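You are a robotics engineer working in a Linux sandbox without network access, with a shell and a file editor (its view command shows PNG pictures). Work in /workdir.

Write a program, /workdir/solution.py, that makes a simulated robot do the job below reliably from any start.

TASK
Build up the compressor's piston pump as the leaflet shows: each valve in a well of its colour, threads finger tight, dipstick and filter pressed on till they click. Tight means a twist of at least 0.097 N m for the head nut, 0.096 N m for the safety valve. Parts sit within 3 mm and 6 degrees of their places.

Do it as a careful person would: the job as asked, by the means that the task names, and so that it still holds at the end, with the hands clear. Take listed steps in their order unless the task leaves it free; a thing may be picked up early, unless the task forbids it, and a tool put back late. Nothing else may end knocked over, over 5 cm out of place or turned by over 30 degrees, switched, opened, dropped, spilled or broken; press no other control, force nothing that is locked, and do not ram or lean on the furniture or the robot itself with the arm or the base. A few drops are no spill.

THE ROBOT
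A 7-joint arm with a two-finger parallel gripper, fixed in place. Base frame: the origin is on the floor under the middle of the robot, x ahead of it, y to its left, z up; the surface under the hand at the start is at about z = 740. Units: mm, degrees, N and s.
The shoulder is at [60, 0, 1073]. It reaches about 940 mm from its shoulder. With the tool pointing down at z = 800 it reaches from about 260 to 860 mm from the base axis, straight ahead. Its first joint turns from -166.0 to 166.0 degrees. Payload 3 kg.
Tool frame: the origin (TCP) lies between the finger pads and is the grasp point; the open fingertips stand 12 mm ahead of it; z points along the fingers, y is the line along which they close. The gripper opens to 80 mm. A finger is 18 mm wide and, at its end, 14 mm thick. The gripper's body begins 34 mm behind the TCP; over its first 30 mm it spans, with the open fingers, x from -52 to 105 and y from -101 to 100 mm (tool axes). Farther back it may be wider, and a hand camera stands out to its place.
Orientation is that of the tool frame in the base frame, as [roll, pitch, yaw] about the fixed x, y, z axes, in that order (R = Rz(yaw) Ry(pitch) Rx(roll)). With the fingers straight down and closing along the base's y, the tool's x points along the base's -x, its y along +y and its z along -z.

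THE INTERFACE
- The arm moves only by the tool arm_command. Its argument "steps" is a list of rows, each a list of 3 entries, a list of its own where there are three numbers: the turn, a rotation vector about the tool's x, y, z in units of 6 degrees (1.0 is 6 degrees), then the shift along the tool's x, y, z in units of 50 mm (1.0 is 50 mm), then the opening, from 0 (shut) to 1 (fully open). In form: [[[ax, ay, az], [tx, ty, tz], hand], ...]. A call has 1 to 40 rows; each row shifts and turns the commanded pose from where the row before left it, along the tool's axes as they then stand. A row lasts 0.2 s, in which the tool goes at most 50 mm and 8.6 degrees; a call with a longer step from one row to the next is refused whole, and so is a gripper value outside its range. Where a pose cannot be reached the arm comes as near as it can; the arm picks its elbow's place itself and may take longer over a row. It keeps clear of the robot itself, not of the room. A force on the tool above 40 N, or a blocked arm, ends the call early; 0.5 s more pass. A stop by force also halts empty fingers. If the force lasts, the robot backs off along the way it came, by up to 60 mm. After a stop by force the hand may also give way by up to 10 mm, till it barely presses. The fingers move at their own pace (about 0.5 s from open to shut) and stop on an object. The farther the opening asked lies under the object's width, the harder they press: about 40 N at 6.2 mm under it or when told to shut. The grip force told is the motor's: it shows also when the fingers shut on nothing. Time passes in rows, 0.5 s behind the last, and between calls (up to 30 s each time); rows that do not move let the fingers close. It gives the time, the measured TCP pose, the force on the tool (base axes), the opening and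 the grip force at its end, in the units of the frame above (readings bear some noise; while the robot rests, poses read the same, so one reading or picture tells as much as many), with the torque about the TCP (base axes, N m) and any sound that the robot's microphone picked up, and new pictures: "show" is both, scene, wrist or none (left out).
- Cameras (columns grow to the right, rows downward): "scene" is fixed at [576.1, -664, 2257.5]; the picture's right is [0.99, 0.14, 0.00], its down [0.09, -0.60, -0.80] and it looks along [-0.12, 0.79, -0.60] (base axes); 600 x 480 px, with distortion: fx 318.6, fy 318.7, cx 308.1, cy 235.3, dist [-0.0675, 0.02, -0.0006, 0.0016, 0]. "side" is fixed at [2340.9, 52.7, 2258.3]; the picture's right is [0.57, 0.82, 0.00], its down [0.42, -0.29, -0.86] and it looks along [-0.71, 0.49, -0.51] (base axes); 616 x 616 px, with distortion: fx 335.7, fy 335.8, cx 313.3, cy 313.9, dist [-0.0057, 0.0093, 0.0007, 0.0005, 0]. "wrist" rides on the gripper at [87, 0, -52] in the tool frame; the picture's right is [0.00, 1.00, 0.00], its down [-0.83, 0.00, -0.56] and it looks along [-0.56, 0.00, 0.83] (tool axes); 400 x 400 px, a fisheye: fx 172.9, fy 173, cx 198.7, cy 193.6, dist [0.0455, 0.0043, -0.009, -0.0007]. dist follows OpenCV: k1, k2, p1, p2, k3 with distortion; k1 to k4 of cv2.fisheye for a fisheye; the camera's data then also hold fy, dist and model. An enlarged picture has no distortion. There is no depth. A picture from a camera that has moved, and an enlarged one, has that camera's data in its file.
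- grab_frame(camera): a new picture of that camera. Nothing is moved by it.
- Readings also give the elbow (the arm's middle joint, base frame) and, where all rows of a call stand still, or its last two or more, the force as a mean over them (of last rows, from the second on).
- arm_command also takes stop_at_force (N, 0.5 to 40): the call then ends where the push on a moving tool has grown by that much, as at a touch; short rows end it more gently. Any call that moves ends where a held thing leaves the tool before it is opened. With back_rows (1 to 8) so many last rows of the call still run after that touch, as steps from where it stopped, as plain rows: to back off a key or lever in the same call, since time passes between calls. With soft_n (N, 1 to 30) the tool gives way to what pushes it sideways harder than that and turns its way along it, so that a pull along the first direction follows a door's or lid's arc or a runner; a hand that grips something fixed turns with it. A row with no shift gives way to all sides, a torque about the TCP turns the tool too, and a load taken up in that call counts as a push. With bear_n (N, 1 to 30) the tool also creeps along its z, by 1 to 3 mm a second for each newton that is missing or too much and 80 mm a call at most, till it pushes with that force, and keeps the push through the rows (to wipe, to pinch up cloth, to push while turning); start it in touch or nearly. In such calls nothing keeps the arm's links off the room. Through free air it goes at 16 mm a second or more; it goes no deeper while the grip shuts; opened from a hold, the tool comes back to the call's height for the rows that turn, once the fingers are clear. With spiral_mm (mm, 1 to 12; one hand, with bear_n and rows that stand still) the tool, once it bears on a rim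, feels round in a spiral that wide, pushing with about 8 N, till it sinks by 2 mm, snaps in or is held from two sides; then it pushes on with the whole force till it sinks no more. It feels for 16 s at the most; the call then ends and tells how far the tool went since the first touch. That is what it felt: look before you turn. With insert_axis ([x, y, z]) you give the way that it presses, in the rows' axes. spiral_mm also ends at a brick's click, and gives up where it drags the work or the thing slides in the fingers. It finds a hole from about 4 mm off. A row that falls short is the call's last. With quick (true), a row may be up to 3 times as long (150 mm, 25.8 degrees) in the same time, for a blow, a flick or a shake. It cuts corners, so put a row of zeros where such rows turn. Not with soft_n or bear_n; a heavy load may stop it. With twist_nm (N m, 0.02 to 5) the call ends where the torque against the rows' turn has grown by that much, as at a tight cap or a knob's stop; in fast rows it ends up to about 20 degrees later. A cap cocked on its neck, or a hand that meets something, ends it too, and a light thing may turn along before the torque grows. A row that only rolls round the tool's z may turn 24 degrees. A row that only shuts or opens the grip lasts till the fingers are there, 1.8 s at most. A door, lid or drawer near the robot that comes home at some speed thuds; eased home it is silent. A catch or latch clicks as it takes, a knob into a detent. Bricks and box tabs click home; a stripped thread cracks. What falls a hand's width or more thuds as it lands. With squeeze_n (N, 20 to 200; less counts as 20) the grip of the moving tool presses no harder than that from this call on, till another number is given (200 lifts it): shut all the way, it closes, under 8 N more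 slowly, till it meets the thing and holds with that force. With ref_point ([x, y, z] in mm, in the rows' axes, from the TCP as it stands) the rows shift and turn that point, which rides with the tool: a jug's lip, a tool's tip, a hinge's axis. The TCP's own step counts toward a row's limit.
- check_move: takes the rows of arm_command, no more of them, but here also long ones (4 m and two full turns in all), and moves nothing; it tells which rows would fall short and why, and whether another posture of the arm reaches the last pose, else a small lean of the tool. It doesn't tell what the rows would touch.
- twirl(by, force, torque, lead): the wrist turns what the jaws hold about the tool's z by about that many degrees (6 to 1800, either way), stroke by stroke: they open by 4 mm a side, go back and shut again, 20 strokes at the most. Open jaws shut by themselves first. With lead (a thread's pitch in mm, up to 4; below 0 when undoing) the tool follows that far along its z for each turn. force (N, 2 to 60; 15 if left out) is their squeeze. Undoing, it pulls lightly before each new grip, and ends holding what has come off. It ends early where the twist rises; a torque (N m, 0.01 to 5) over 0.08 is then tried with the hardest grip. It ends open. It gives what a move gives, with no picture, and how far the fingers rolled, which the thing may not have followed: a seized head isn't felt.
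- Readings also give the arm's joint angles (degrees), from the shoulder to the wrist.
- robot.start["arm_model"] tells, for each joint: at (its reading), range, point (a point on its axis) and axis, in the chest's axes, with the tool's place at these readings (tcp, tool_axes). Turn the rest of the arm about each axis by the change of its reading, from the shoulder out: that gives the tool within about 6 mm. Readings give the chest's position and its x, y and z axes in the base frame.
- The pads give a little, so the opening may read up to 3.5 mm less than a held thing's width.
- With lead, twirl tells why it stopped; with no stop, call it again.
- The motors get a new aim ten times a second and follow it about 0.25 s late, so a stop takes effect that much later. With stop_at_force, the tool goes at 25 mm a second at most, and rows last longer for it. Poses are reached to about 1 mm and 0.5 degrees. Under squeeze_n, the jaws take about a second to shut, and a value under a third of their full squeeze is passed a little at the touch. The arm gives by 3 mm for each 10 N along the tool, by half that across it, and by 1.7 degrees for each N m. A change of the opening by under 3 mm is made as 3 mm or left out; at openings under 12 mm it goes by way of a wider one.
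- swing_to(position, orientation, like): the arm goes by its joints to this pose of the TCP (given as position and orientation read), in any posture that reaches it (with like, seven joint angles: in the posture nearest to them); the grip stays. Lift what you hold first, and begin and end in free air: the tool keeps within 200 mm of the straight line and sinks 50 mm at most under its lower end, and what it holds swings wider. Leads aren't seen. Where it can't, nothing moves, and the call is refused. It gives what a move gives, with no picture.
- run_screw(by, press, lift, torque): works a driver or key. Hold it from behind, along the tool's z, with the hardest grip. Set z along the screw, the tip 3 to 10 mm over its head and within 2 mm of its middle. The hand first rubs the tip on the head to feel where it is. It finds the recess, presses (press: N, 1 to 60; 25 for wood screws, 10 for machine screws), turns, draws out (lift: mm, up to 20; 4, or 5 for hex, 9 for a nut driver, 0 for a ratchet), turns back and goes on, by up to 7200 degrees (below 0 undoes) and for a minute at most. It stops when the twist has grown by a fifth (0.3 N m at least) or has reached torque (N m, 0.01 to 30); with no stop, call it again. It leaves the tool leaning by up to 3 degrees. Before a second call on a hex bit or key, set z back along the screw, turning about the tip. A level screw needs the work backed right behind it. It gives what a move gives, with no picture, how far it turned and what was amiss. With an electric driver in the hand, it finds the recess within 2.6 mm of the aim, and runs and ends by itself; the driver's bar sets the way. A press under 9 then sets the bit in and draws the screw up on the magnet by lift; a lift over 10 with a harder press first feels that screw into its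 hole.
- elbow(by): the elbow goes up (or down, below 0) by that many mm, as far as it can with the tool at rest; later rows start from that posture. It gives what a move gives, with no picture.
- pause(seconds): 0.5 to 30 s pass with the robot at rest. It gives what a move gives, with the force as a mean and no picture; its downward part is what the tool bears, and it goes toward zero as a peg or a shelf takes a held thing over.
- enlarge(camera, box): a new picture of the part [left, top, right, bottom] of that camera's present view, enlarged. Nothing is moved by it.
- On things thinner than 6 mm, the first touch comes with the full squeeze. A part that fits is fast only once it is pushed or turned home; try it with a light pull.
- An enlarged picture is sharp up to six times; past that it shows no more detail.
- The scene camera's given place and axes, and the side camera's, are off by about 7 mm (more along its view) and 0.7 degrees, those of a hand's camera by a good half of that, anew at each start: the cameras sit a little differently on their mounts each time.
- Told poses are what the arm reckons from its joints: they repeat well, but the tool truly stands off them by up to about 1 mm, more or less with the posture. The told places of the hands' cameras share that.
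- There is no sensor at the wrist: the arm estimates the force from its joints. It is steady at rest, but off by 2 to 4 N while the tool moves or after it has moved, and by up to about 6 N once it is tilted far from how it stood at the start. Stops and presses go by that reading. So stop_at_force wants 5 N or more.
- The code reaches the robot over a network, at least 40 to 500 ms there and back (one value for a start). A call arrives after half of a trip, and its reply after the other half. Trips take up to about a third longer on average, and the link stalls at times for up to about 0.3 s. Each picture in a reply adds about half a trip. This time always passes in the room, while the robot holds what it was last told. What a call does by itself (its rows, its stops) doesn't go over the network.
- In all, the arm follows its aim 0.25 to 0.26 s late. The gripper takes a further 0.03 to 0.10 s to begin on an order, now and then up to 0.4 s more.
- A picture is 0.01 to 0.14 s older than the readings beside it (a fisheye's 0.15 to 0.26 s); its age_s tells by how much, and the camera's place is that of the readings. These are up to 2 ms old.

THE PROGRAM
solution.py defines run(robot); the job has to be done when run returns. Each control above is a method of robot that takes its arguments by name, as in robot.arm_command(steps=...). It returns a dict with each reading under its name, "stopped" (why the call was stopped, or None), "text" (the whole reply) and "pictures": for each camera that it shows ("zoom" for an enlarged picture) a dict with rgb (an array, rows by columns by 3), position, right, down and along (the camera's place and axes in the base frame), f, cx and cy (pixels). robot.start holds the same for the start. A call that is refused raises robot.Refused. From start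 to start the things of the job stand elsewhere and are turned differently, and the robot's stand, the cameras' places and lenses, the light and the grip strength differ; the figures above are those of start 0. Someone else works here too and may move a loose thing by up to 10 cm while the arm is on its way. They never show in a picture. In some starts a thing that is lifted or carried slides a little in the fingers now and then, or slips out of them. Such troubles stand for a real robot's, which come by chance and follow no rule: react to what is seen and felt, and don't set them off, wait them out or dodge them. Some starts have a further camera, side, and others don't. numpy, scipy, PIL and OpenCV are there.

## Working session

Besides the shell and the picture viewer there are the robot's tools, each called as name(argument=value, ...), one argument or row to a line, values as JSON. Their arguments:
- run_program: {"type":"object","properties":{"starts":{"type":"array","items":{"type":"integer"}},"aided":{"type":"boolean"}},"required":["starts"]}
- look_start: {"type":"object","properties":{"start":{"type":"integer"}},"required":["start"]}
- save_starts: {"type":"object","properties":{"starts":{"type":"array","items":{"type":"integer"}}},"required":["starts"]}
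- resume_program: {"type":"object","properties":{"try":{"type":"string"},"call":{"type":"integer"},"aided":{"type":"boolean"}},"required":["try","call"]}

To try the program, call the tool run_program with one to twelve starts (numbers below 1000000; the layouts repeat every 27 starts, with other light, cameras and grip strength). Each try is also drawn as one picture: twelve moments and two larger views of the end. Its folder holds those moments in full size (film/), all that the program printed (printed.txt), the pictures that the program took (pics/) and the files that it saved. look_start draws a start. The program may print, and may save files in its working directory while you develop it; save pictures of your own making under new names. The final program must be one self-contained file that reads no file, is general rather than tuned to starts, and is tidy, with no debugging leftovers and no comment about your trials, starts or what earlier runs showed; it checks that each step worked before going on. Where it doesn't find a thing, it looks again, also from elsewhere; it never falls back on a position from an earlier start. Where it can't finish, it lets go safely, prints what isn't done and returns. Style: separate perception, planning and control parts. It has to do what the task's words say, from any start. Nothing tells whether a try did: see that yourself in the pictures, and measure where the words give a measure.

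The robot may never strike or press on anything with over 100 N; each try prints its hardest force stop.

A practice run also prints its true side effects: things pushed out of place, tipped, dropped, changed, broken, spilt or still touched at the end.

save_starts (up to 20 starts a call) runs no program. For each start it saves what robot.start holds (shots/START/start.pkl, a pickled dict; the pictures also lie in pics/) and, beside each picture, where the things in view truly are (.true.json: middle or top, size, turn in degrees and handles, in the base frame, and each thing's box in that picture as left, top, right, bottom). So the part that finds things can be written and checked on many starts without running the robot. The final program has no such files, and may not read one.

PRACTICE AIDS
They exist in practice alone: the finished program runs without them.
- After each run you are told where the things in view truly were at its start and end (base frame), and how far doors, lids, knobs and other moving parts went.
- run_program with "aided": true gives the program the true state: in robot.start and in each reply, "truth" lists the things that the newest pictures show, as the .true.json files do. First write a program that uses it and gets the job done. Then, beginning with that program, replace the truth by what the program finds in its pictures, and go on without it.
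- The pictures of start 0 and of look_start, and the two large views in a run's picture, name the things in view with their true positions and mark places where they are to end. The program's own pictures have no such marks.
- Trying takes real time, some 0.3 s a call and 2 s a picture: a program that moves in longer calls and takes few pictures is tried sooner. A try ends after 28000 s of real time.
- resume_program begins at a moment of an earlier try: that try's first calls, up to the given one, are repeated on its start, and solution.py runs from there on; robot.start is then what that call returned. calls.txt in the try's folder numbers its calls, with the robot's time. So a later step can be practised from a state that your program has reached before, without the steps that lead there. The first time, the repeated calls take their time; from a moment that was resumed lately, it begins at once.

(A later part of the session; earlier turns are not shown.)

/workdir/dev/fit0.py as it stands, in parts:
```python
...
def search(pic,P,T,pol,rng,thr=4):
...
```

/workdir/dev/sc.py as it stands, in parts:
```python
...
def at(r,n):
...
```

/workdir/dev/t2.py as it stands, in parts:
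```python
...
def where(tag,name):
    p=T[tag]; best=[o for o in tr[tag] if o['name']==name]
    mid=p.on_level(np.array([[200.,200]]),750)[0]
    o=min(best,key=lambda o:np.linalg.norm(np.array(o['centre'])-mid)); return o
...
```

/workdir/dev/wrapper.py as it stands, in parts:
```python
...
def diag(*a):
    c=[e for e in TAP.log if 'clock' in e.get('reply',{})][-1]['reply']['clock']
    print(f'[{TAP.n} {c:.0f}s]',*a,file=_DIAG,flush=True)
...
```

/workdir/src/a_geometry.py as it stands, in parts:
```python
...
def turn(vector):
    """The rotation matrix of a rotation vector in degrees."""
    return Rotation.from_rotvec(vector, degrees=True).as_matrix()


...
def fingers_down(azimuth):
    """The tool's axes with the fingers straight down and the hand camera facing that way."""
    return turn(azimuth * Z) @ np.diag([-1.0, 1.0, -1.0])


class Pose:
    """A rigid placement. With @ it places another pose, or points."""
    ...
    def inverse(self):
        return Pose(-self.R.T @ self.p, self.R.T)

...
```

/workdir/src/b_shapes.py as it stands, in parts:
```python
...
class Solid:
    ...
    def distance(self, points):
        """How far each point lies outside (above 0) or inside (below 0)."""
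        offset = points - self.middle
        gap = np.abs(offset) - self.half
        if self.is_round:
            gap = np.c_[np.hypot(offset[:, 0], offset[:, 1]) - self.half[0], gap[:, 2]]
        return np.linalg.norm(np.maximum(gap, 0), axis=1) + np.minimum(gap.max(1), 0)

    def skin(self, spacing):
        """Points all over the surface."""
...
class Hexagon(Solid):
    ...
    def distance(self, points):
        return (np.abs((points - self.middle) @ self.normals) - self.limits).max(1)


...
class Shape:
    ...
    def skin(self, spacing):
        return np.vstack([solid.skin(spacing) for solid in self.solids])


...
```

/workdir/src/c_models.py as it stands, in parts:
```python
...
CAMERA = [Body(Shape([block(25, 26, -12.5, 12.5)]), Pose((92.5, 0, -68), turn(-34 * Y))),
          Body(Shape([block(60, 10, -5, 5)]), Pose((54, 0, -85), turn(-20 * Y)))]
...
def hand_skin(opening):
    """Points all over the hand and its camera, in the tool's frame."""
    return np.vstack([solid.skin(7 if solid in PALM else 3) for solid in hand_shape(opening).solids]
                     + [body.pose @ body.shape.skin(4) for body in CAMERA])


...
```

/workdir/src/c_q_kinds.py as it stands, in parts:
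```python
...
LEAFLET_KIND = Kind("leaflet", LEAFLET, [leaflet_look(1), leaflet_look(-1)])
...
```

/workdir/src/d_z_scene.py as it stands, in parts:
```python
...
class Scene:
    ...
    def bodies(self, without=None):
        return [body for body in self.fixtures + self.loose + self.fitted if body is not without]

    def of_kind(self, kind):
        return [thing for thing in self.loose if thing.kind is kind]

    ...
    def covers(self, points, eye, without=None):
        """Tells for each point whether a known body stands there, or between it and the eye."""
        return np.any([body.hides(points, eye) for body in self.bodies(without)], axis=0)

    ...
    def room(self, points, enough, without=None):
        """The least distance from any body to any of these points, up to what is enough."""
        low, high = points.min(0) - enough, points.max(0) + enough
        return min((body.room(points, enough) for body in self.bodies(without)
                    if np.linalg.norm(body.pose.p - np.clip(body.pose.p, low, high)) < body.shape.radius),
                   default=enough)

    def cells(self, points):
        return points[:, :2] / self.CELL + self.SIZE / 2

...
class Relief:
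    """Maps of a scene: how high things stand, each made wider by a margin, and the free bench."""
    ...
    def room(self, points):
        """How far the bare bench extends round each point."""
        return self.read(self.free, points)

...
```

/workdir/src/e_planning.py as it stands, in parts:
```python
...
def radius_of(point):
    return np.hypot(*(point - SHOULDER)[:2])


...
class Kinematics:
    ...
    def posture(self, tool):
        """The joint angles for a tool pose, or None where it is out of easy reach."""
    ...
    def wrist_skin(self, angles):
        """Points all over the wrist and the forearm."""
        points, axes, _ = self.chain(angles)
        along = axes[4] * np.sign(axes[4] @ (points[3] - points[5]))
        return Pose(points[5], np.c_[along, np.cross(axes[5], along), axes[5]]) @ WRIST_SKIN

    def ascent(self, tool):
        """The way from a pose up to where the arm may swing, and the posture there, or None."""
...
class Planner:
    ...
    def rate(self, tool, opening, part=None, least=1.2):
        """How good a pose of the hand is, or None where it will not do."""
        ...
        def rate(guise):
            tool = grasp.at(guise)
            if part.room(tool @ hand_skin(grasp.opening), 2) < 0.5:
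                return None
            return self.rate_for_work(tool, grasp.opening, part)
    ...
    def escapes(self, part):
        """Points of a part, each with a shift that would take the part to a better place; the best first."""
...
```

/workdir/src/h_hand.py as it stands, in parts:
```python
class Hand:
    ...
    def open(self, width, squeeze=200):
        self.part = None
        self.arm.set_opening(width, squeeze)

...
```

```bash
cd /workdir; cat src/d_z_scene.py src/c_q_kinds.py; cat dev/nu.py dev/sc.py dev/xf.py dev/wrapper.py
```

```text
@dataclass(eq=False)
class Thing(Body):
    kind: Kind

    def measure(self, pictures, reach, yaw, others, tilt=0.0):
        """Fits the thing's edges, on the level unless it may tilt. Returns pose and agreement."""
        if self.kind.period == ROUND and abs(self.pose.R[2, 2]) > 0.99:
            yaw = 0
        return locate(self, pictures, (reach, reach, tilt / 3, tilt, tilt, yaw), others, Pose(self.middle))

    def check_ends(self, pictures):
        """Turns a nut's pose over if close pictures show that its countersink is at the other end."""
        over, votes = Pose(10 * Z, turn(180 * X)), []
        for picture in pictures if self.kind is NUT_KIND else ():
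            pose = refine(Body(NUT_OUTSIDE, self.pose), [picture], (0.5, 0.5, 0.5, 3, 3, 3))[0]
            for end, is_underside in ((pose, True), (pose @ over, False)):
                if unit(end.p - picture.camera.p) @ end.R[:, 2] > 0.55:
                    pixels = picture.project(end @ np.array([circle(4.7, 0), circle(5.4, 0)]))
                    inner, outer = np.log(sample(picture.smooth, pixels) + 20)
                    votes.append(is_underside != (np.median(np.abs(inner - outer).mean(1)) > 0.13))
        is_wrong = sum(votes) > len(votes) / 2
        if is_wrong:
            self.pose = self.pose @ over
        return is_wrong


def make_out(kind, looks, views, level, near, others):
    """How well a thing of this kind fits these views near a point, and the thing as it fits best.

    In one view it is taken to rest at the level; in several it may also lean, or lie higher.
    """
    pictures, rated = [view.picture for view in views], []

    def rate(look, guess, spin, tilt):
        thing = Thing(kind.shape, guess, kind)
        thing.pose, agreement = thing.measure(pictures, 3, spin, others, tilt)
        fit = agreement * likeness_in(views, look, thing.pose) * (thing.middle[2] > level - 4.5)
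        return fit * (0.9 if tilt else 1), thing

    for look in looks:
        reach = look.size / 2 + 20
        spin = 30 if look.period == 60 else max(5, 300 / look.size)
        yaws = range(0, 360, 45 if look.size < 25 else 180) if look.period == 360 else [0]
        for _, seen in views[0].spot(look, level, 1, lambda points: apart(points, near) < reach):
            frame = seen @ look.resting.inverse()
            guesses = [frame @ Pose.level((0, 0, 0), yaw) @ look.resting for yaw in yaws]
            resting = [rate(look, guess, spin, 0) for guess in guesses]
            rated += resting
            if len(views) > 1:
                best = sorted(zip(resting, guesses), key=lambda pair: -pair[0][0])[:2]
                rated += [rate(look, settle(views, look, guess), spin, 6) for _, guess in best]
    return max(rated, key=lambda pair: pair[0], default=(0.0, None))


def block_under(valve, view, level):
    """The drilled block in which a safety valve stands, turned as a view shows it."""
    places = dots([valve.pose.p[0]], [valve.pose.p[1]], 0) + np.outer(range(0, 360, 6), Z)
    scores, rated = view.match(BLOCK_LOOK, places, level), []
    for place in places[np.argsort(-scores)[:8]]:
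        guess = Body(BLOCK, Pose.level((*place[:2], level), place[2]))
        pose, agreement = refine(guess, [view.picture], (2, 2, 0, 0, 0, 3), [valve])
        rated.append((agreement * likeness_in([view], BLOCK_LOOK, pose), pose))
    return Body(BLOCK, max(rated, key=lambda pair: pair[0])[1])


class Scene:
    """What is known to be where. Its maps have the robot in their middle."""

    CELL, SIZE = 2.5, 1000

    def __init__(self):
        self.level = 740.0  # the bench's top
        self.colour = None  # the bench's colour
        self.bench = np.zeros((self.SIZE, self.SIZE), np.uint8)  # where the bench has been seen
        self.pump = None
        self.fixtures = [Body(Shape([post(115, 0, 1200)]), Pose(SHOULDER * (1, 1, 0)))]
        self.loose, self.fitted = [], []
        self.strayed = set()  # the kinds of which a thing has fallen or been moved

    def bodies(self, without=None):
        return [body for body in self.fixtures + self.loose + self.fitted if body is not without]

    def of_kind(self, kind):
        return [thing for thing in self.loose if thing.kind is kind]

    def lacks(self, kind):
        return sum(thing.kind is kind for thing in self.loose + self.fitted) < kind.count

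    def covers(self, points, eye, without=None):
        """Tells for each point whether a known body stands there, or between it and the eye."""
        return np.any([body.hides(points, eye) for body in self.bodies(without)], axis=0)

    def knows(self, thing, eye):
        """Whether a known thing of the same kind is in line with this one, as seen from the eye."""
        ray = unit(eye - thing.middle)
        return any(other.kind is thing.kind and np.linalg.norm(np.cross(other.middle - thing.middle, ray)) < 9
                   for other in self.loose + self.fitted)

    def displaced_by(self, thing):
        return [other for other in self.loose if thing.distance(other.middle[None])[0] < 0]

    def add(self, thing):
        """Takes in a thing, in place of any that were mere spots on it or that it has knocked away."""
        for other in self.displaced_by(thing):
            self.loose.remove(other)
            if thing.kind in self.strayed:
                self.strayed.add(other.kind)
        self.loose.append(thing)
        if thing.kind in GASKET_KINDS and thing.pose.tilt < 3 and abs(thing.bottom - self.level - 14) < 3:
            self.fixtures.append(Body(GASKET_REST, thing.pose))

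    def forget(self, thing):
        self.loose.remove(thing)
        self.strayed.add(thing.kind)

    def replace(self, shape, *bodies):
        """Puts these fixtures in place of those that have this shape."""
        self.fixtures = [body for body in self.fixtures if body.shape is not shape] + list(bodies)

    def room(self, points, enough, without=None):
        """The least distance from any body to any of these points, up to what is enough."""
        low, high = points.min(0) - enough, points.max(0) + enough
        return min((body.room(points, enough) for body in self.bodies(without)
                    if np.linalg.norm(body.pose.p - np.clip(body.pose.p, low, high)) < body.shape.radius),
                   default=enough)

    def cells(self, points):
        return points[:, :2] / self.CELL + self.SIZE / 2

    def map_bench(self, view):
        pixels = view.picture.centre + dots((-90, 90), (-90, 90), 0)[:, :2]
        cells = self.cells(view.picture.on_level(pixels, self.level))
        warp = cv2.getPerspectiveTransform(np.float32(pixels), np.float32(cells))
        bare = cv2.erode(np.uint8(view.bare), np.ones((5, 5)))
        self.bench |= cv2.warpPerspective(bare, warp, self.bench.shape, flags=cv2.INTER_NEAREST)


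class Relief:
    """Maps of a scene: how high things stand, each made wider by a margin, and the free bench."""

    def __init__(self, scene, without, margin=0.0):
        self.scene, self.heights = scene, np.full(scene.bench.shape, scene.level, np.float32)
        outlines = [body.pose @ solid.skin(8 if solid.is_round else np.inf)
                    for body in scene.bodies(without) for solid in body.shape.solids]
        for points in sorted(outlines, key=lambda points: points[:, 2].max()):
            hull = cv2.convexHull(np.int32(np.round(scene.cells(points))))
            cv2.fillConvexPoly(self.heights, hull, points[:, 2].max())
        is_empty = self.heights < scene.level + 0.5
        bench = cv2.morphologyEx(scene.bench | ~is_empty, cv2.MORPH_CLOSE, np.ones((35, 35)))
        self.free = cv2.distanceTransform(bench * is_empty, cv2.DIST_L2, 3) * scene.CELL
        width = 2 * round(margin / scene.CELL) + 1
        self.heights = cv2.dilate(self.heights, cv2.getStructuringElement(cv2.MORPH_ELLIPSE, (width, width)))

    def read(self, table, points):
        columns, rows = np.int32(np.clip(np.round(self.scene.cells(points)), 0, self.scene.SIZE - 1)).T
        return table[rows, columns]

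    def room(self, points):
        """How far the bare bench extends round each point."""
        return self.read(self.free, points)

    def depth(self, points):
        """How far these points have to be lifted till all are clear."""
        return np.max(self.read(self.heights, points) - points[:, 2])

# A paint's tone is how much pinker, warmer and brighter than the bench it looks, in logarithms.
PAINTS = {"shade": (0.0, 0.07, -0.5), "mint": (-0.09, -0.08, 0.7), "copper": (0.16, 0.58, 0.4),
          "wood": (0.19, 0.3, 0.1), "brass": (0.0, 0.55, 0.25), "yellow": (-0.2, 0.7, 0.5),
          "straw": (0.0, 0.3, 0.5), "blue": (0.28, -0.4, 0.2), "red": (0.63, 0.45, 0.08),
          "light": (0.21, 0.03, 0.95), "grey": (0.21, 0.03, 0.35), "dusky": (0.21, 0.02, -0.1),
          "dark": (0.21, 0.04, -1.0), "bore": (0.03, 0.4, -0.9)}
ROUND = 0.0  # the period of a thing that is the same after any turn


def dots(xs, ys, z):
    return np.array([(x, y, z) for x in xs for y in ys], float)


def circle(radius, z):
    return np.array([radius * heading(angle) + z * Z for angle in range(0, 360, 30)])


class Look:
    """How a thing looks in one posture, in a level frame on what bears it.

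    Its coats are paints, each with the points that have it; the first tells most. The points
    around it show the bench. It looks the same after a turn by period.
    """

    def __init__(self, resting, period, coats, around):
        self.resting, self.period, self.around = resting, period, around
        self.points = np.vstack([points for _, points in coats])
        self.paints = [paint for paint, points in coats for _ in points]
        self.size = np.ptp(self.points[:, :2], axis=0).max()


def look_from_above(shape, coats, resting, period):
    """The look of a shape with these coats: a paint all over, and then paints within solids."""
    body = Body(shape, resting)
    corners = resting @ shape.skin(3)
    low, high = corners.min(0), corners.max(0)
    spacing, gap = min(10, np.sqrt(np.prod((high - low)[:2]) / 90)), 3 + min(high[2] - low[2], 30) / 3
    counts = np.ceil((np.maximum(-low, high)[:2] + gap) / spacing) + 1
    points = dots(*[np.arange(-count, count + 1) * spacing for count in counts], high[2] + 1)
    for _ in range(40):
        points[:, 2] = np.maximum(points[:, 2] - body.distance(points), low[2] - 5)
    hit = body.distance(points) < 0.2
    apart = np.linalg.norm(points[:, None, :2] - corners[:, :2], axis=2).min(1)
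    around = points[~hit & (apart > gap) & (apart < gap + spacing)] * (1, 1, 0) + min(high[2] / 2, 15) * Z
    for azimuth in range(0, 360, 90):
        hit &= ~body.hides(points, 1000 * Z + 350 * heading(azimuth))
    paints = np.where(hit, coats[0], None)
    for paint, solid in coats[1:]:
        paints[hit & (solid.distance(resting.inverse() @ points) < 0.3)] = paint

    def inmost_first(has_it):
        depths = np.linalg.norm(points[has_it, None, :2] - points[~has_it, :2], axis=2).min(1)
        return points[has_it][np.argsort(-depths)]
    order = sorted(dict.fromkeys(paints[hit]), key=lambda paint: -np.sum(paints == paint)
                   * np.linalg.norm(np.multiply(PAINTS[paint], (2, 1, 0.2))) ** 2)
    return Look(resting, period, [(paint, inmost_first(paints == paint)) for paint in order], around)


@dataclass(eq=False)
class Kind:
    """A sort of thing. It has its first look at the start, and any of them after a fall."""
    name: str
    shape: Shape
    looks: list
    count: int = 1
    period: float = 360.0  # it is the same after this turn about its axis
    lies: bool = False  # it cannot be stood on the bench


def painted(name, shape, coats, tilts=(0,), count=1, period=ROUND, first=(), lies=False):
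    """A kind whose looks follow from its coats, one for each tilt at which it comes to rest."""
    looks = list(first)
    for tilt in tilts:
        axes = turn(tilt * (X if period == 360 else Y)) @ turn(30 * Z if period == 60 else 0 * Z)
        skin = Pose(axes=axes) @ shape.skin(3)
        resting = Pose(-np.r_[(skin.min(0) + skin.max(0))[:2] / 2, skin[:, 2].min()], axes)
        looks.append(look_from_above(shape, coats, resting, 360 if tilt % 180 else period))
    return Kind(name, shape, looks, count, period, lies)


def gasket_kind(name, shape, paint, openings):
    coats = [paint, *STUD_HOLES, *[("shade", opening) for opening in openings]]
    on_its_rest = look_from_above(shape, coats, Pose(14 * Z), 360)
    return painted(name, shape, coats, period=360, first=[on_its_rest])


def leaflet_look(side):
    """One lower corner of the leaflet."""
    along, rise = side * np.arange(204, 0, -25), np.array([(0, 0.53 * z, z) for z in (10, 30, 50)])
    return Look(Pose(), 360, [("grey", dots(along, [3], 6)), ("grey", rise + side * 205 * X)],
                np.vstack([dots(along, [-9], 0), *[rise + side * x * X for x in (222, 232, 242)]]))


STUD_HOLES = [("shade", post(4, -1, 27, x, y)) for x, y in STUDS]
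PUMP_KIND = Kind("pump", PUMP, [look_from_above(PUMP, [
    "grey", ("dark", block(140, 68, -47, -7)), ("red", block(224, 90, -100, -47.5)),
    ("dark", block(34, 62, -100, -40, x=-92)), ("dark", post(5.9, -60, -50, OIL_HOLE[0])),
    ("light", block(134, 58, -2, 50))], Pose(DECK_HEIGHT * Z), 360)])
LEAFLET_KIND = Kind("leaflet", LEAFLET, [leaflet_look(1), leaflet_look(-1)])
BLOCK_LOOK = look_from_above(BLOCK, ["wood"], Pose(), 360)
COPPER_KIND = gasket_kind("copper gasket", COPPER_GASKET, "copper", [post(17.7, -1, 3, x) for x in (-20, 20)])
MINT_KIND = gasket_kind("head gasket", HEAD_GASKET, "mint", [block(67, 22, -1, 3, y=y) for y in (-12.7, 12.7)])
GASKET_KINDS = [COPPER_KIND, MINT_KIND]
PLATE_KIND = painted("valve plate", VALVE_PLATE, [
    "light", *STUD_HOLES, *[("blue" if y > 0 else "red", mark) for x, y in WELLS
                            for mark in (post(11, 4, 11, x, y), block(10, 12, 9, 11, 1.9 * x, y))]],
    (0, 180), period=360)
HEAD_KIND = painted("cylinder head", HEAD, [
    "light", *STUD_HOLES, ("bore", post(5, 30, 60, BOSS)), ("bore", post(4, 30, 60, SPIGOT))],
    (0, 90, -90, 127, -127), period=360)
VALVE_KINDS = {colour: painted(f"{colour} valve", VALVE, [
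    "light", (colour, post(9, 6.3, 14)), ("light", post(2.5, 13, 14))], (0, 101, 180), count=2)
    for colour in ("blue", "red")}
NUT_KIND = painted("head nut", NUT, ["brass", ("bore", post(3.6, -1, 11))], (0, 90, 180), count=4, period=60)
SAFETY_KIND = painted("safety valve", SAFETY_VALVE, ["brass", ("red", post(4, 38.4, 45))], (0, 90), period=60, first=[
    Look(Pose(31 * Z), ROUND, [("brass", np.outer(range(66, 44, -2), Z)), ("brass", circle(6, 50)),
                               ("red", circle(1.5, 74)), ("wood", circle(18, 40))], circle(55, 30))], lies=True)
DIPSTICK_KIND = painted("dipstick", DIPSTICK, ["yellow", ("light", post(3, -40, -11.5))], (95, 0), lies=True)
BASE_KIND = painted("filter base", FILTER_BASE, ["dark"], (0, 180))
ELEMENT_KIND = painted("filter element", ELEMENT, [
    "light", ("straw", post(19, 2, 20)), ("bore", post(10.3, -1, 23))], (0, 90))
COVER_KIND = painted("filter cover", COVER, [
    "dark", ("dusky", post(26, 27, 29)), ("light", post(16, 27, 29)), ("dusky", post(11.8, 27, 29))],
    (0, 90, 180))
BENCH_KINDS = [LEAFLET_KIND, COPPER_KIND, MINT_KIND, PLATE_KIND, HEAD_KIND, SAFETY_KIND, COVER_KIND,
               BASE_KIND, ELEMENT_KIND, DIPSTICK_KIND, *VALVE_KINDS.values(), NUT_KIND]
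from sc import *
def solve(sc,pl,part,step,most=6,verbose=True):
    seat=sc.pump.pose@Pose(step.seat); out=[]; pl.letdowns=[]
    for k in range(most):
        t=time.time(); plan=pl.fitting(part,step,seat) or pl.moving(part,step)
        if plan: out.append(('FIT ' if plan.target else 'MOVE ')+gs(plan.grasp)); return k,out
        t1=time.time(); n=pl.nudging(part)
        if n is None: out.append('NONE %.0fs'%(time.time()-t1)); return -1,out
        out.append(f"{'top' if n.bears else 'side'} lean {180-n.tool.tilt:.0f} at {(sc.pump.pose.R.T@(n.tool.p-part.middle)).round()} by {(sc.pump.pose.R.T@n.shift).round()} {t1-t:.0f}+{time.time()-t1:.0f}s")
        tip=n.tool@(0,0,12); d=unit(n.shift); pt=tip+d*((part.middle-tip)@d)*(not n.bears); pl.letdowns.append(n.tool)
        part.pose=slide(part,pt,n.shift*.85)[-1].pose
        if sc.pump.distance(part.corners()*(1,1,0)+(sc.level+1)*Z).min()>0: part.pose=part.pose.shifted((sc.level-part.bottom)*Z)
    return -2,out
if __name__=='__main__':
  for r,n in (('043.26',848),('043.24',264),('043.13',245),('043.10',299),('043.3',118),('043.14',801),('043.14',824)):
    sc,pl,steps=at(r,n); step=steps[0]; part=sc.of_kind(step.kind)[0]
    print(r,step.kind.name,(sc.pump.pose.inverse()@part.middle).round(),*solve(sc,pl,part,step)[1],sep='\n    ')
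"scene of a run at a call, with what is fitted"
from lib import *
import time
KN={k.name:k for k in BENCH_KINDS}
def at(r,n):
    log=pickle.load(open(rundir(r)+'/log.pkl','rb')); sc=Scene()
    d=[v for e in log[:n+1] for k,v in e.get('tags',[]) if k=='scene'][-1]
    sc.pump=Body(PUMP,Pose(*d['pump'])); sc.fixtures.append(sc.pump); sc.level=sc.pump.pose.p[2]-DECK_HEIGHT
    for m,p,R in d['things']:
        if m in KN: sc.add(Thing(KN[m].shape,Pose(p,R),KN[m]))
        elif m=='block2': sc.fixtures.append(Body(BLOCK,Pose(p,R)))
    sc.bench=np.unpackbits(d['bench']).reshape(1000,1000); steps=leaflet_steps()
    while sc.lacks(steps[0].kind):
        s=steps.pop(0); sc.fitted.append(Thing(s.kind.shape,sc.pump.pose@Pose(s.seat),s.kind))
    return sc,Planner(Kinematics(log[0]['reply']),sc),steps
def gs(g): return f'lean {Pose(axes=g.pose.R@fingers_down(0).T).tilt:.0f} {g.pose.p} w {g.width} roll {g.roll} skew {g.skew} rake {g.rake} floor {g.floor}'


# ---- dev experiment: parts are let go at random points of the carry ----
_XP=0.55; _XSEED=1; _xs=dict(rng=None,step=None,n0=0,done=False)
def _true_of(kind,near):
    T=[t for t in getattr(TAP,'last_truth',None) or [] if t['name'].split()[-1]==kind.name.split()[-1]]
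    return min(T,key=lambda t:np.linalg.norm(t['centre']-near),default=None)
_carry=Hand.carry
def _xcarry(s,target):
    rng=_xs['rng']
    if _xs['done'] or target.p[2]<800 or rng.random()>_XP:
        _xs['done']|=target.p[2]>=800; return _carry(s,target)
    _xs['done']=True; arm=s.arm
    way=s.planner.carrying(arm.aim,target@s.held.inverse(),s.part,s.held,s.grasp.width)
    if way is None: return _carry(s,target)
    rows=rows_through(arm.aim,way[1:],0,20,8.5); k=int(len(rows)*rng.random()**1.2); rows=rows[:k+3]
    for row in rows[k:]: row[2]=min(80,s.grasp.width+7)/80
    arm.send(rows); arm.aim=arm.pose; diag('INJECT',s.part.kind.name,'row',k,'height %.0f'%(arm.pose.p[2]-740))
    raise Lost('injected')
Hand.carry=_xcarry
_persist=Job.persist
def _xpersist(s,step,action):
    if _xs['rng'] is None: _xs['rng']=np.random.default_rng([_XSEED,int(abs(s.scene.pump.pose.p[0])*1000)])
    _xs.update(n0=TAP.n,done=False)
    def limited(step):
        if TAP.n-_xs['n0']>420: raise Unfinished('too many calls')
        return action(step)
    _persist(s,step,limited); diag('STEP',step.kind.name,TAP.n-_xs['n0'],'calls')
Job.persist=_xpersist
_ti=Scout.take_in
def _take_in(s,fit,thing,view):
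    if thing is not None and thing.kind in s.scene.strayed: tag('studied',kind=thing.kind.name,fit=fit,pose=(thing.pose.p,thing.pose.R))
    _ti(s,fit,thing,view)
Scout.take_in=_take_in


# ---------------- development wrapper (not part of the final program) ----------------
import pickle as _pickle, time as _time, traceback as _tb
np.set_printoptions(precision=2,suppress=True,linewidth=200)
class _Tap:
    def __init__(s, robot):
        s._r=robot; s.start=robot.start; s.Refused=robot.Refused; s.log=[]; s.n=0; s.truth={}; s.pics=[]; s.notes=[]
        s.log.append(dict(name='start',args={},reply=s._strip(robot.start)))
    def _strip(s,r):
        if r.get('truth') is not None: s.last_truth=r['truth']
        r=dict(r); r['pictures']={c:{k:v for k,v in p.items() if k!='rgb'} for c,p in r.get('pictures',{}).items()}; return r
    def __getattr__(s,name):
        f=getattr(s._r,name)
        def call(**kw):
            s.n+=1
            try: r=f(**kw)
            except s.Refused as e:
                s.log.append(dict(name=name,args=kw,refused=str(e))); raise
            s.log.append(dict(name=name,args=kw,reply=s._strip(r),real=_time.time())); return r
        return call
_zoom=Eye.zoom
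def _tapped_zoom(self,box):
    p=_zoom(self,box); p.n=TAP.n
    TAP.log[-1]['pic']=dict(tool=(p.tool.p,p.tool.R),mount=(self.mount.p,self.mount.R),opening=self.arm.opening); return p
Eye.zoom=_tapped_zoom
def tag(_t,**kw): TAP.log[-1].setdefault("tags",[]).append((_t,kw))
_run=run
TAP=None
def run(robot):
    global TAP
    TAP=_Tap(robot); t=_time.process_time()
    try: _run(TAP)
    finally:
        _pickle.dump(TAP.log,open('log.pkl','wb')); print('cpu %.0f s, %d calls'%(_time.process_time()-t,TAP.n))
_DIAG=open('diag.txt','w') if __name__!='offline' else None
def diag(*a):
    c=[e for e in TAP.log if 'clock' in e.get('reply',{})][-1]['reply']['clock']
    print(f'[{TAP.n} {c:.0f}s]',*a,file=_DIAG,flush=True)
_tag0=tag
def tag(_t,**kw):
    _tag0(_t,**kw)
    if _t in('press','inspect','tight','pumpag','host'): diag('   ',_t,*[f'{k}={np.round(np.float64(v),2)}' for k,v in kw.items()])
def _wrap(cls,name,after):
    f=getattr(cls,name)
    def g(self,*a,**k):
        t=_time.process_time()
        try: r=f(self,*a,**k)
        except Exception as e:
            if not getattr(e,'told',0): diag('   !!',name,repr(e)); e.told=1
            raise
        after(self,r,_time.process_time()-t,*a,**k); return r
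    setattr(cls,name,g)
def _p6(p): return np.round(np.r_[p.p,turn_vector(p.R)],1)
_locate=locate
def locate(body,pictures,*a,**k):
    r=_locate(body,pictures,*a,**k); global _LAST; _LAST=r
    TAP.log[pictures[-1].n].setdefault('fits',[]).append(([n for n,v in globals().items() if v is body.shape][:1],(body.pose.p,body.pose.R),(r[0].p,r[0].R),r[1])); return r
_wrap(Scout,'measure_pump',lambda s,r,t,*a:diag('pump',r,s.scene.pump and (s.scene.pump.pose.p,round(s.scene.pump.pose.yaw,1)),'mount',s.eye.mount.p))
_tag1=tag
def tag(_t,**kw):
    _tag1(_t,**kw)
    if _t=='confirm': diag('  seen' if kw['fit']>Scout.SURE else '  doubt',kw['kind'],'%.2f %.2f'%(kw['wide'],kw['fit']),kw['at'].round())
_wrap(Scout,'take_in',lambda s,r,t,fit,thing,view:thing and thing.kind in s.scene.strayed and diag('  stray',thing.kind.name,'%.2f'%fit,thing.middle.round(1),'tilt %.0f'%thing.pose.tilt,_truth(thing)))
def _truth(thing):
    T=[t for t in getattr(TAP,'last_truth',None) or [] if t['name'].split()[-1]==thing.kind.name.split()[-1]]
    t=min(T,key=lambda t:np.linalg.norm(t['centre']-thing.middle),default=None); return t and ('true',t['centre'],t['tilt'])
_wrap(Scout,'search',lambda s,r,t,*a,**k:(diag('searched; lacks',[k.name for k in BENCH_KINDS if s.scene.lacks(k)],'cpu %.0f'%t),_tag0('scene',things=[(o.kind.name,o.pose.p,o.pose.R) for o in s.scene.loose]+[('block2',o.pose.p,o.pose.R) for o in s.scene.fixtures if o.shape is BLOCK],pump=(s.scene.pump.pose.p,s.scene.pump.pose.R),bench=np.packbits(s.scene.bench))))
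def _lean(g): return round(float(Pose(axes=g.pose.R@fingers_down(0).T).tilt))
def _g(g): return 'lean %d'%_lean(g),g.pose.p,'w %d roll %d skew %d rake %d floor %.1f'%(g.width,g.roll,g.skew,g.rake,g.floor)
_wrap(Planner,'nudging',lambda s,r,t,part:diag('NUDGE',r and ('top' if r.bears else 'side',(r.tool.p-part.middle).round(),round(180-r.tool.tilt),r.shift.round()),'cpu %.0f'%t))
_wrap(Hand,'nudge',lambda s,r,t,*a:diag('    dragged',[(np.round(e['reply']['ft_force']).tolist(),(e['reply']['stopped'] or '')[:60]) for e in TAP.log[-4:-1] if 'reply' in e]))
_wrap(Job,'choose',lambda s,r,t,parts,step,seat:r[1] and diag(step.kind.name.upper(),'direct' if r[1].target else 'MOVE','r %.0f'%radius_of(r[0].pose.p),*_g(r[1].grasp),'cpu %.0f'%t))
_wrap(Hand,'take',lambda s,r,t,part,plan,sq:diag('    took ag %.2f'%_LAST[1],'off',(plan.source.inverse()@part.pose).p.round(1),'op',s.arm.opening))
_wrap(Hand,'look_at_held',lambda s,r,t,reach:(diag('      held',_p6(s.grasp.pose@s.held),'%.2f'%_LAST[1],'lag',s.arm.lag(r)[:3].round(1),'F',s.arm.force.round(),(s.arm.reply['stopped'] or '')[:12])))
_wrap(Hand,'insert',lambda s,r,t,step,target,*a:diag('    in at',_p6(target.inverse()@s.arm.pose@s.held)))
_wrap(Hand,'screw',lambda s,r,t,*a:diag('    screwed'))
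_wrap(Hand,'set_down',lambda s,r,t,target:diag('    set down',target.p.round(),'tilt %.0f'%target.tilt))
_wrap(Job,'run',lambda s,r,t,*a:diag('DONE'))
_wrap(Job,'fit',lambda *a:None)
_wrap(Job,'lose',lambda s,r,t:diag('   lost at',s.missed[1].round(),'pump frame',(s.scene.pump.pose.inverse()@s.missed[1]).round()))
_wrap(Planner,'moving',lambda s,r,t,part,*a:diag('moving',part.kind.name,'r %.0f'%radius_of(part.pose.p),*(_g(r.grasp) if r else [None]),'cpu %.0f'%t))
_wrap(Planner,'carrying',lambda s,r,t,start,goal,*a:diag('    way',r and (len(r),[int(p.p[2]-740) for p in r[::3]]),'cpu %.1f'%t))
_wrap(Hand,'carry',lambda s,r,t,*a:diag('    carried; q',s.arm.reply['joint angles']))
def _blk(s,r,t,thing,view):
    if thing.kind is SAFETY_KIND:
        b=[o for o in s.scene.fixtures if o.shape is BLOCK]; T=[t for t in getattr(TAP,'last_truth',None) or [] if t['name']=='drilled block']
        b and diag('  block',b[0].middle.round(),round(b[0].pose.yaw),T and (T[0]['centre'],T[0]['yaw']))
_wrap(Scout,'accept',_blk)
_wrap(Thing,'check_ends',lambda s,r,t,*a:r and diag('   turned over ->',round(s.pose.tilt),_truth(s)))
```

```bash
cd /workdir; sed -n 292,316p src/e_planning.py; cat src/c_models.py | sed -n 1,110p; cat dev/va.py; cat dev/sub.py
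```

```text
    """Whether a part that is let go in this pose will stay as it is."""
    return (Body(kind.shape, pose).bottom < level + 7
            and any(abs(look.resting.tilt - pose.tilt) < 4 for look in kind.looks))


class Planner:
    """Chooses poses of the hand that are in reach and clear of everything in the scene."""

    AMPLE = 12.0  # more room round the hand than this is no better
    BEST = 6 * AMPLE ** 0.5
    HEADROOM = 18.0  # what is carried keeps this far over other things

    def __init__(self, kinematics, scene):
        self.kinematics, self.scene = kinematics, scene
        self.letdowns = []  # the poses that the hand has gone for in vain in the present step

    def rate(self, tool, opening, part=None, least=1.2):
        """How good a pose of the hand is, or None where it will not do."""
        skin = hand_skin(opening)
        points = tool @ skin
        if np.min(points[:, 2] - np.where(skin[:, 2] > -7, -1, 2.5)) < self.scene.level:
            return None
        room = self.scene.room(points, self.AMPLE, part)
        angles = self.kinematics.posture(tool) if room >= least else None
        if angles is None or self.kinematics.ascent(tool) is None:


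# ======================================================================================
# Models: the hand, the pump and its parts
# ======================================================================================

SHOULDER = np.array([60.0, 0.0, 1073.0])
FINGERTIP = 12.0  # how far the fingertips stand ahead of the TCP
FULL_OPENING = 80.0
PALM = [Solid((-13, -97, -34), (13, 97, -37)), Solid((-17, -101, -37), (17, 101, -44)),
        Solid((-20, -102, -44), (20, 102, -64)),
        Solid((-25, -100, -64), (25, 100, -90)), Solid((-31, -98, -90), (31, 104, -116)),
        Solid((-52, -17, -45), (-20, 17, -84)), Solid((-38, -88, -116), (38, 100, -150)),
        post(46, -230, -116)]
CAMERA = [Body(Shape([block(25, 26, -12.5, 12.5)]), Pose((92.5, 0, -68), turn(-34 * Y))),
          Body(Shape([block(60, 10, -5, 5)]), Pose((54, 0, -85), turn(-20 * Y)))]
# In the wrist's frame z is the axis of the sixth joint, and x points along the forearm.
WRIST_SKIN = np.vstack([post(50, -46, 128).skin(8), Solid((0, -35, 55), (170, 35, 122)).skin(10),
                        post(56, 120, 330).skin(12)[:, ::-1]])


def hand_shape(opening):
    """The hand in the tool's frame. Its edges are those of the dark pads on the light fingers."""
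    solids, edges = [], []
    for side in (1, -1):
        def across(y):
            return side * (opening / 2 + y)
        solids += [Solid((-9, across(0), -6), (9, across(14), FINGERTIP)),
                   Solid((-10, across(8.5), -15), (10, across(20), -6)),
                   Solid((-10.5, across(12), -34), (10.5, across(26), -15))]
        for start, end, look in (((8.75, across(9.37), -5), (8.75, across(9.37), 9), DARK),
                                 ((-6.7, across(8.2), -6), (5.7, across(8.2), -6), DARK),
                                 ((8.75, across(8.4), -6), (8.75, across(2), -6), EITHER),
                                 ((-8.8, across(1), -6), (-8.8, across(7.4), -6), EITHER),
                                 ((8.75, across(13), 9.05), (8.75, across(1), 9.05), EITHER)):
            edges.append(segment(*(start, end)[::side], look, spacing=0.8))
    return Shape(solids + PALM, edges)


@functools.lru_cache
def hand_skin(opening):
    """Points all over the hand and its camera, in the tool's frame."""
    return np.vstack([solid.skin(7 if solid in PALM else 3) for solid in hand_shape(opening).solids]
                     + [body.pose @ body.shape.skin(4) for body in CAMERA])


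# The pump's frame: the origin is the middle of the deck, x points at the dipstick's hole.
# A part's frame has the pump's axes when it is fitted, and its origin in its underside.
DECK_HEIGHT = 112.0
STUDS = [(56.0, -19.0), (-51.0, 19.0), (-56.0, -19.0), (51.0, 19.0)]
STUD_TOP = 48.8
OIL_HOLE = (97.3, 0.0, -56.7)
WELLS = [(x, y) for y in (12.5, -12.5) for x in (20.0, -20.0)]
BOSS, SPIGOT = 24.0, -17.0


def slab(height, edges, solids=()):
    """One of the layers that go over the four studs."""
    holes = [ring(4.3, height, DARK, x, y) for x, y in STUDS]
    if height > 5:
        edges = [*edges, rectangle(132.2, 56.3, 0, cut=9), *[ring(4.3, 0, EITHER, x, y) for x, y in STUDS]]
    return Shape([block(132, 56, 0, height), *solids],
                 [rectangle(132.2, 56.3, height, cut=9), *holes, *edges])


def turned(posts, edges, solids=()):
    """A part made of posts, given as radius, bottom and top, one upon the other."""
    posts = [post(*sizes) for sizes in posts]
    return Shape([*posts, *solids], edges, flanks=posts)


PUMP = Shape(
    [block(132, 56, -8, -0.7), block(138, 66, -47, -8), block(150, 76, -105.5, -47),
     block(245, 125, -DECK_HEIGHT, -105.5), block(36, 42, -105.5, OIL_HOLE[2], x=93.5),
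     block(34, 60, -105.5, -56, x=-92), block(34, 44, -105.5, -42, x=-92),
     block(22, 10, -105.5, -76, 48, -42),
     *[post(8, -105.5, -100, x, y) for x in (-108, 108) for y in (-49, 49)],
     *[post(4, 0, STUD_TOP - 1.3, x, y) for x, y in STUDS]],
    [rectangle(132.2, 56.3, -0.7, cut=10), ring(5.9, OIL_HOLE[2], DARK, x=OIL_HOLE[0]),
     *[ring(17.9, -0.7, DARK, x) for x in (-20, 20)],
     *[ring(2.7, STUD_TOP, EITHER, x, y) for x, y in STUDS]])
COPPER_GASKET = slab(1.5, [ring(17.7, 1.5, EITHER, x) for x in (-20, 20)])
HEAD_GASKET = slab(1.5, [rectangle(67.5, 22.3, 1.5, EITHER, 2, y=y) for y in (-12.7, 12.7)])
VALVE_PLATE = slab(10, [*[ring(11, 10, DARK, x, y) for x, y in WELLS],
                        *[rectangle(9.8, 11.8, 10, EITHER, 1, 1.9 * x, y) for x, y in WELLS]])
HEAD = slab(26, [ring(9.8, 39.2, EITHER, BOSS), ring(5.15, 39.2, DARK, BOSS),
                 ring(4.25, 54.2, DARK, SPIGOT), ring(5.7, 54.2, EITHER, SPIGOT)],
            [post(10, 26, 39.2, BOSS), post(12, 26, 41.5, SPIGOT), post(7, 41.5, 53.5, SPIGOT)])
VALVE = turned([(10, 0, 5.8), (8.5, 5.8, 13.5)],
               [ring(9.15, 0), ring(10, 0.3), ring(10, 5.8), ring(8.5, 5.8), ring(8.5, 13.5), ring(2.65, 15.05)])
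NUT_BODY = Hexagon(13, 0, 10, 0.47)
NUT_OUTSIDE = Shape([NUT_BODY], [NUT_BODY.edges])
NUT = Shape([NUT_BODY], [NUT_BODY.edges, ring(4.3, 10), ring(5, 0)])  # its underside is countersunk
SAFETY_VALVE = turned([(6.45, 22, 37.8), (3.4, 37.8, 43.5)],
                      [hexagon(17, 10), hexagon(17, 21.8), ridges(17, 11, 21), ring(6.45, 37.8),
                       ring(3.3, 44)], [post(5, 0, 10), post(8.5, 10, 21.8)])
DIPSTICK = turned([(1.85, -35, -11), (5.15, -7.5, 0), (10, 0, 4.1), (7, 4.1, 38)],
                  [ring(1, -35.8), ring(3, -10.8), ring(10, 0), ring(10, 4.1), ring(7, 38), ring(5.1, 40)])
FILTER_BASE = Shape([post(25, 0, 4.3), post(21.9, 4.3, 10.7), post(9, 4.3, 18)],
                    [ring(25, 0), ring(25, 4.3), ring(21.9, 10.7), ring(20, 10.7, DARK),
                     ring(9, 18, BRIGHT), ring(7.2, 18, DARK), ring(7.2, 0)])
ELEMENT = turned([(18, 0, 22)], [ring(18, 0), ring(18, 22, BRIGHT), ring(10.65, 22, DARK), ring(10.65, 0)])
COVER = turned([(24.9, 0, 28)],
               [ring(24.8, 0), ring(23, 0), ring(25, 28), ring(16, 28.3, BRIGHT), ring(11.8, 28.3, DARK)])
BLOCK = Shape([block(48, 116, 0, 40, y=30)], [rectangle(47, 115, z, cut=4, y=30) for z in (0, 40)])
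UNSEEN = Shape([post(2, -60, 1)])  # something that a fingertip has met
GASKET_REST = Shape([block(14, 96, -14, -0.5, x) for x in (-43, 43)])
LEAFLET = Shape([*[Solid((-218, low / 2 - 5, low), (218, 200, high))
                   for low, high in itertools.pairwise([0, 7, 14, 22, 32, *range(44, 265, 22)])],
                 block(1500, 20, 0, 450, y=200)])  # with the bench's backboard behind it
"va.py run:n run:n ... : the pictures at or after these calls"
from lib import *
ims=[];L=[];C={}
for a in sys.argv[1:]:
    r,n=a.split(':')
    if r not in C: C[r]=runpics(r)[0]
    p=next(p for p in C[r] if p.n>=int(n)); ims.append(p.rgb); L.append(f'{r} {p.n}')
cols=min(len(ims),3 if len(ims)<=6 else 4)
mont(ims,cols,'/workdir/view/a.png',L,size=min(600,1600//cols))
def sub(p,a,b):
    p='/workdir/'+p; s=open(p).read(); assert s.count(a)==1,(p,a,s.count(a)); open(p,'w').write(s.replace(a,b))
```

```bash
cd /workdir/dev; cat > insp.py <<'E'
from lib import *
import glob,collections,re
A=collections.defaultdict(list)
for d in sorted(glob.glob('../runs/04[13]_*')):
    cur=None;first=True
    for l in open(d+'/diag.txt'):
        m=re.search(r'\] ([A-Z ]+) (direct|MOVE)',l)
        if m: cur=m.group(1); first=True
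        m=re.search(r'inspect off=.* agreement=([\d.]+)',l)
        if m and first: A[cur].append(float(m.group(1))); first=False
for k,v in A.items(): print(k,len(v),np.sort(v)[:6])
E
python insp.py; grep -h "safety" ../runs/043_start26/printed.txt | head; python - <<'E'
from sc import *
sc,pl,steps=at('043.26',848); part=sc.of_kind(steps[0].kind)[0]
P=sc.pump.pose.inverse()
L=sc.of_kind(LEAFLET_KIND)[0]
print('leaflet',(P@L.pose).p,(P@L.pose).yaw,'part base',L.pose.inverse()@part.pose.p,'axis',L.pose.R.T@part.pose.R[:,2],radius_of(part.middle))
E
```

```text
COPPER GASKET 22 [0.91 0.91 0.91 0.91 0.92 0.92]
DIPSTICK 21 [0.69 0.71 0.71 0.71 0.72 0.72]
VALVE PLATE 19 [0.62 0.63 0.71 0.74 0.74 0.75]
BLUE VALVE 38 [0.92 0.93 0.93 0.94 0.94 0.94]
RED VALVE 38 [0.92 0.93 0.93 0.93 0.94 0.94]
HEAD GASKET 19 [0.81 0.84 0.87 0.87 0.88 0.89]
CYLINDER HEAD 19 [0.71 0.76 0.77 0.78 0.8  0.81]
HEAD NUT 76 [0.   0.72 0.76 0.82 0.83 0.83]
SAFETY VALVE 16 [0.81 0.81 0.81 0.82 0.83 0.83]
FILTER BASE 16 [0.7  0.74 0.75 0.75 0.75 0.76]
FILTER ELEMENT 16 [0.96 0.97 0.97 0.97 0.98 0.98]
FILTER COVER 16 [0.52 0.54 0.58 0.61 0.62 0.65]
The safety valve: injected.
The safety valve: the hand cannot get at it.
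The safety valve: the hand cannot get at it.
Not done: safety valve, filter base, filter element, filter cover
leaflet [ -12.96  210.74 -112.  ] 3.742765033989166 part base [  9.08 -28.08   4.38] axis [0.47 0.77 0.43] 769.6996371541223
```

```bash
cd /workdir/dev; python - <<'E'
from sc import *
sc,pl,steps=at('043.26',848); part=sc.of_kind(steps[0].kind)[0]
E=pl.escapes(part); print(len(E),[(round(m),s.round()) for m,p,s in E[:5]])
rel=Relief(sc,part)
print([ (d,rel.room((part.middle-d*sc.pump.pose.R[:,1])[None])[0].round(), sc.bench[tuple(np.int32(sc.cells((part.middle-d*sc.pump.pose.R[:,1])[None]))[0][::-1])]) for d in (0,20,35,50,70,100)])
print(sc.room(part.pose@part.shape.skin(8),1,part))
for az in range(0,360,30):
    print(az,[ (lambda r: r and round(r))(pl.rate(Pose(part.middle+25*Z,sc.pump.pose.R@fingers_down(az)@turn(l*Y)),2,part)) for l in (20,0,-15,-25,-35,-45)])
print(sc.pump.pose.p,sc.pump.pose.yaw)
E
```

```text
18 [(32, array([-66., -24.,   0.])), (30, array([-54., -45.,   0.])), (22, array([-35., -61.,   0.])), (19, array([-70.,   0.,   0.])), (11, array([-27., -22.,   0.]))]
[(0, np.float32(7.0), np.uint8(1)), (20, np.float32(26.0), np.uint8(1)), (35, np.float32(33.0), np.uint8(1)), (50, np.float32(30.0), np.uint8(1)), (70, np.float32(26.0), np.uint8(1)), (100, np.float32(37.0), np.uint8(1))]
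-2.4623540225837814
0 [None, None, None, None, None, None]
30 [None, None, None, None, None, None]
60 [None, None, None, None, None, None]
90 [None, None, 7, None, None, None]
120 [None, None, None, None, None, None]
150 [None, None, None, None, None, None]
180 [None, None, None, None, None, None]
210 [None, None, None, None, None, None]
240 [None, None, None, None, None, None]
270 [None, None, None, None, None, None]
300 [None, None, None, None, None, None]
330 [None, None, None, None, None, None]
[354.14 494.12 852.76] -45.161992757987065
```

```bash
cd /workdir/dev; cat >> sc.py <<'E'
def why(pl,tool,opening,part,least=1.2):
    skin=hand_skin(opening); pts=tool@skin; sc=pl.scene
    if np.min(pts[:,2]-np.where(skin[:,2]>-7,-1,2.5))<sc.level: return 'floor'
    nm=lambda b:[n for n,v in globals().items() if v is b.shape][:1]
    for b in sc.bodies(part):
        d=b.distance(pts)
        if d.min()<least: return f'{nm(b)}@{skin[d.argmin()].round()}'
    a=pl.kinematics.posture(tool)
    if a is None: return 'reach'
    if pl.kinematics.ascent(tool) is None: return 'ascent'
    w=pl.kinematics.wrist_skin(a)
    for b in sc.bodies(part):
        if b.distance(w).min()<3: return f'wrist {nm(b)}'
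    if sc.covers(tool.p[None],tool@CAMERA[0].pose.p,part)[0]: return 'sight'
    return 'ok'
E
python - <<'E'
from sc import *
sc,pl,steps=at('043.26',848); part=sc.of_kind(steps[0].kind)[0]
for h in (25,8):
  for az in (60,75,90,105,120):
    print(h,az,[why(pl,Pose(part.middle+h*Z,sc.pump.pose.R@fingers_down(az)@turn(l*Y)),2,part) for l in (0,-8,-15,-25,-35,-45)])
E
```

```text
25 60 ["['LEAFLET']@[-13.  69. -37.]", "['LEAFLET']@[-10.  87. -37.]", "['LEAFLET']@[-10.  94. -37.]", "['LEAFLET']@[-10. 101. -37.]", "['LEAFLET']@[-17. 101. -37.]", "['LEAFLET']@[-17. 101. -37.]"]
25 75 ["['LEAFLET']@[-17. 101. -37.]", "['LEAFLET']@[-17. 101. -37.]", "['LEAFLET']@[-20. 102. -44.]", "['LEAFLET']@[-9. 15. 12.]", "wrist ['PUMP']", "['HEAD']@[  44.  -13. -203.]"]
25 90 ["['LEAFLET']@[-52. -17. -45.]", 'ok', 'ok', "wrist ['PUMP']", 'reach', "['HEAD']@[  46.    0. -203.]"]
25 105 ["['LEAFLET']@[-52. -17. -45.]", 'ok', 'ok', "wrist ['PUMP']", 'reach', "['PUMP']@[  46.    7. -217.]"]
25 120 ["['LEAFLET']@[-13. -97. -37.]", "['LEAFLET']@[-13. -97. -37.]", "['LEAFLET']@[ -17. -101.  -37.]", "['LEAFLET']@[ -17. -101.  -37.]", "['LEAFLET']@[ -6. -15.  12.]", 'reach']
8 60 ["['LEAFLET']@[-25.  79. -77.]", "['LEAFLET']@[  6.  90. -34.]", "['LEAFLET']@[ 10. 101. -37.]", "['LEAFLET']@[  0.  97. -37.]", "['LEAFLET']@[ -6.  97. -37.]", 'floor']
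8 75 ["['LEAFLET']@[-13.  83. -34.]", "['LEAFLET']@[-13.  97. -34.]", "['LEAFLET']@[-13.  97. -34.]", "['LEAFLET']@[-17. 101. -37.]", "['LEAFLET']@[-9. 12. 12.]", 'floor']
8 90 ["['LEAFLET']@[-52. -17. -58.]", "['LEAFLET']@[-52.  17. -45.]", "['LEAFLET']@[-9.  1. 12.]", "['LEAFLET']@[-9. 15. 12.]", "['LEAFLET']@[-9. 15. 12.]", 'floor']
8 105 ["['LEAFLET']@[-52. -17. -58.]", "['LEAFLET']@[-52. -17. -45.]", "['LEAFLET']@[ -6. -15.  12.]", "['LEAFLET']@[ -9. -15.   9.]", "['LEAFLET']@[ -9. -15.  12.]", 'floor']
8 120 ["['LEAFLET']@[ -25. -100.  -77.]", "['LEAFLET']@[  0. -97. -34.]", "['LEAFLET']@[ -20. -102.  -51.]", "['LEAFLET']@[-13. -97. -34.]", "['LEAFLET']@[-13. -97. -34.]", 'floor']
```

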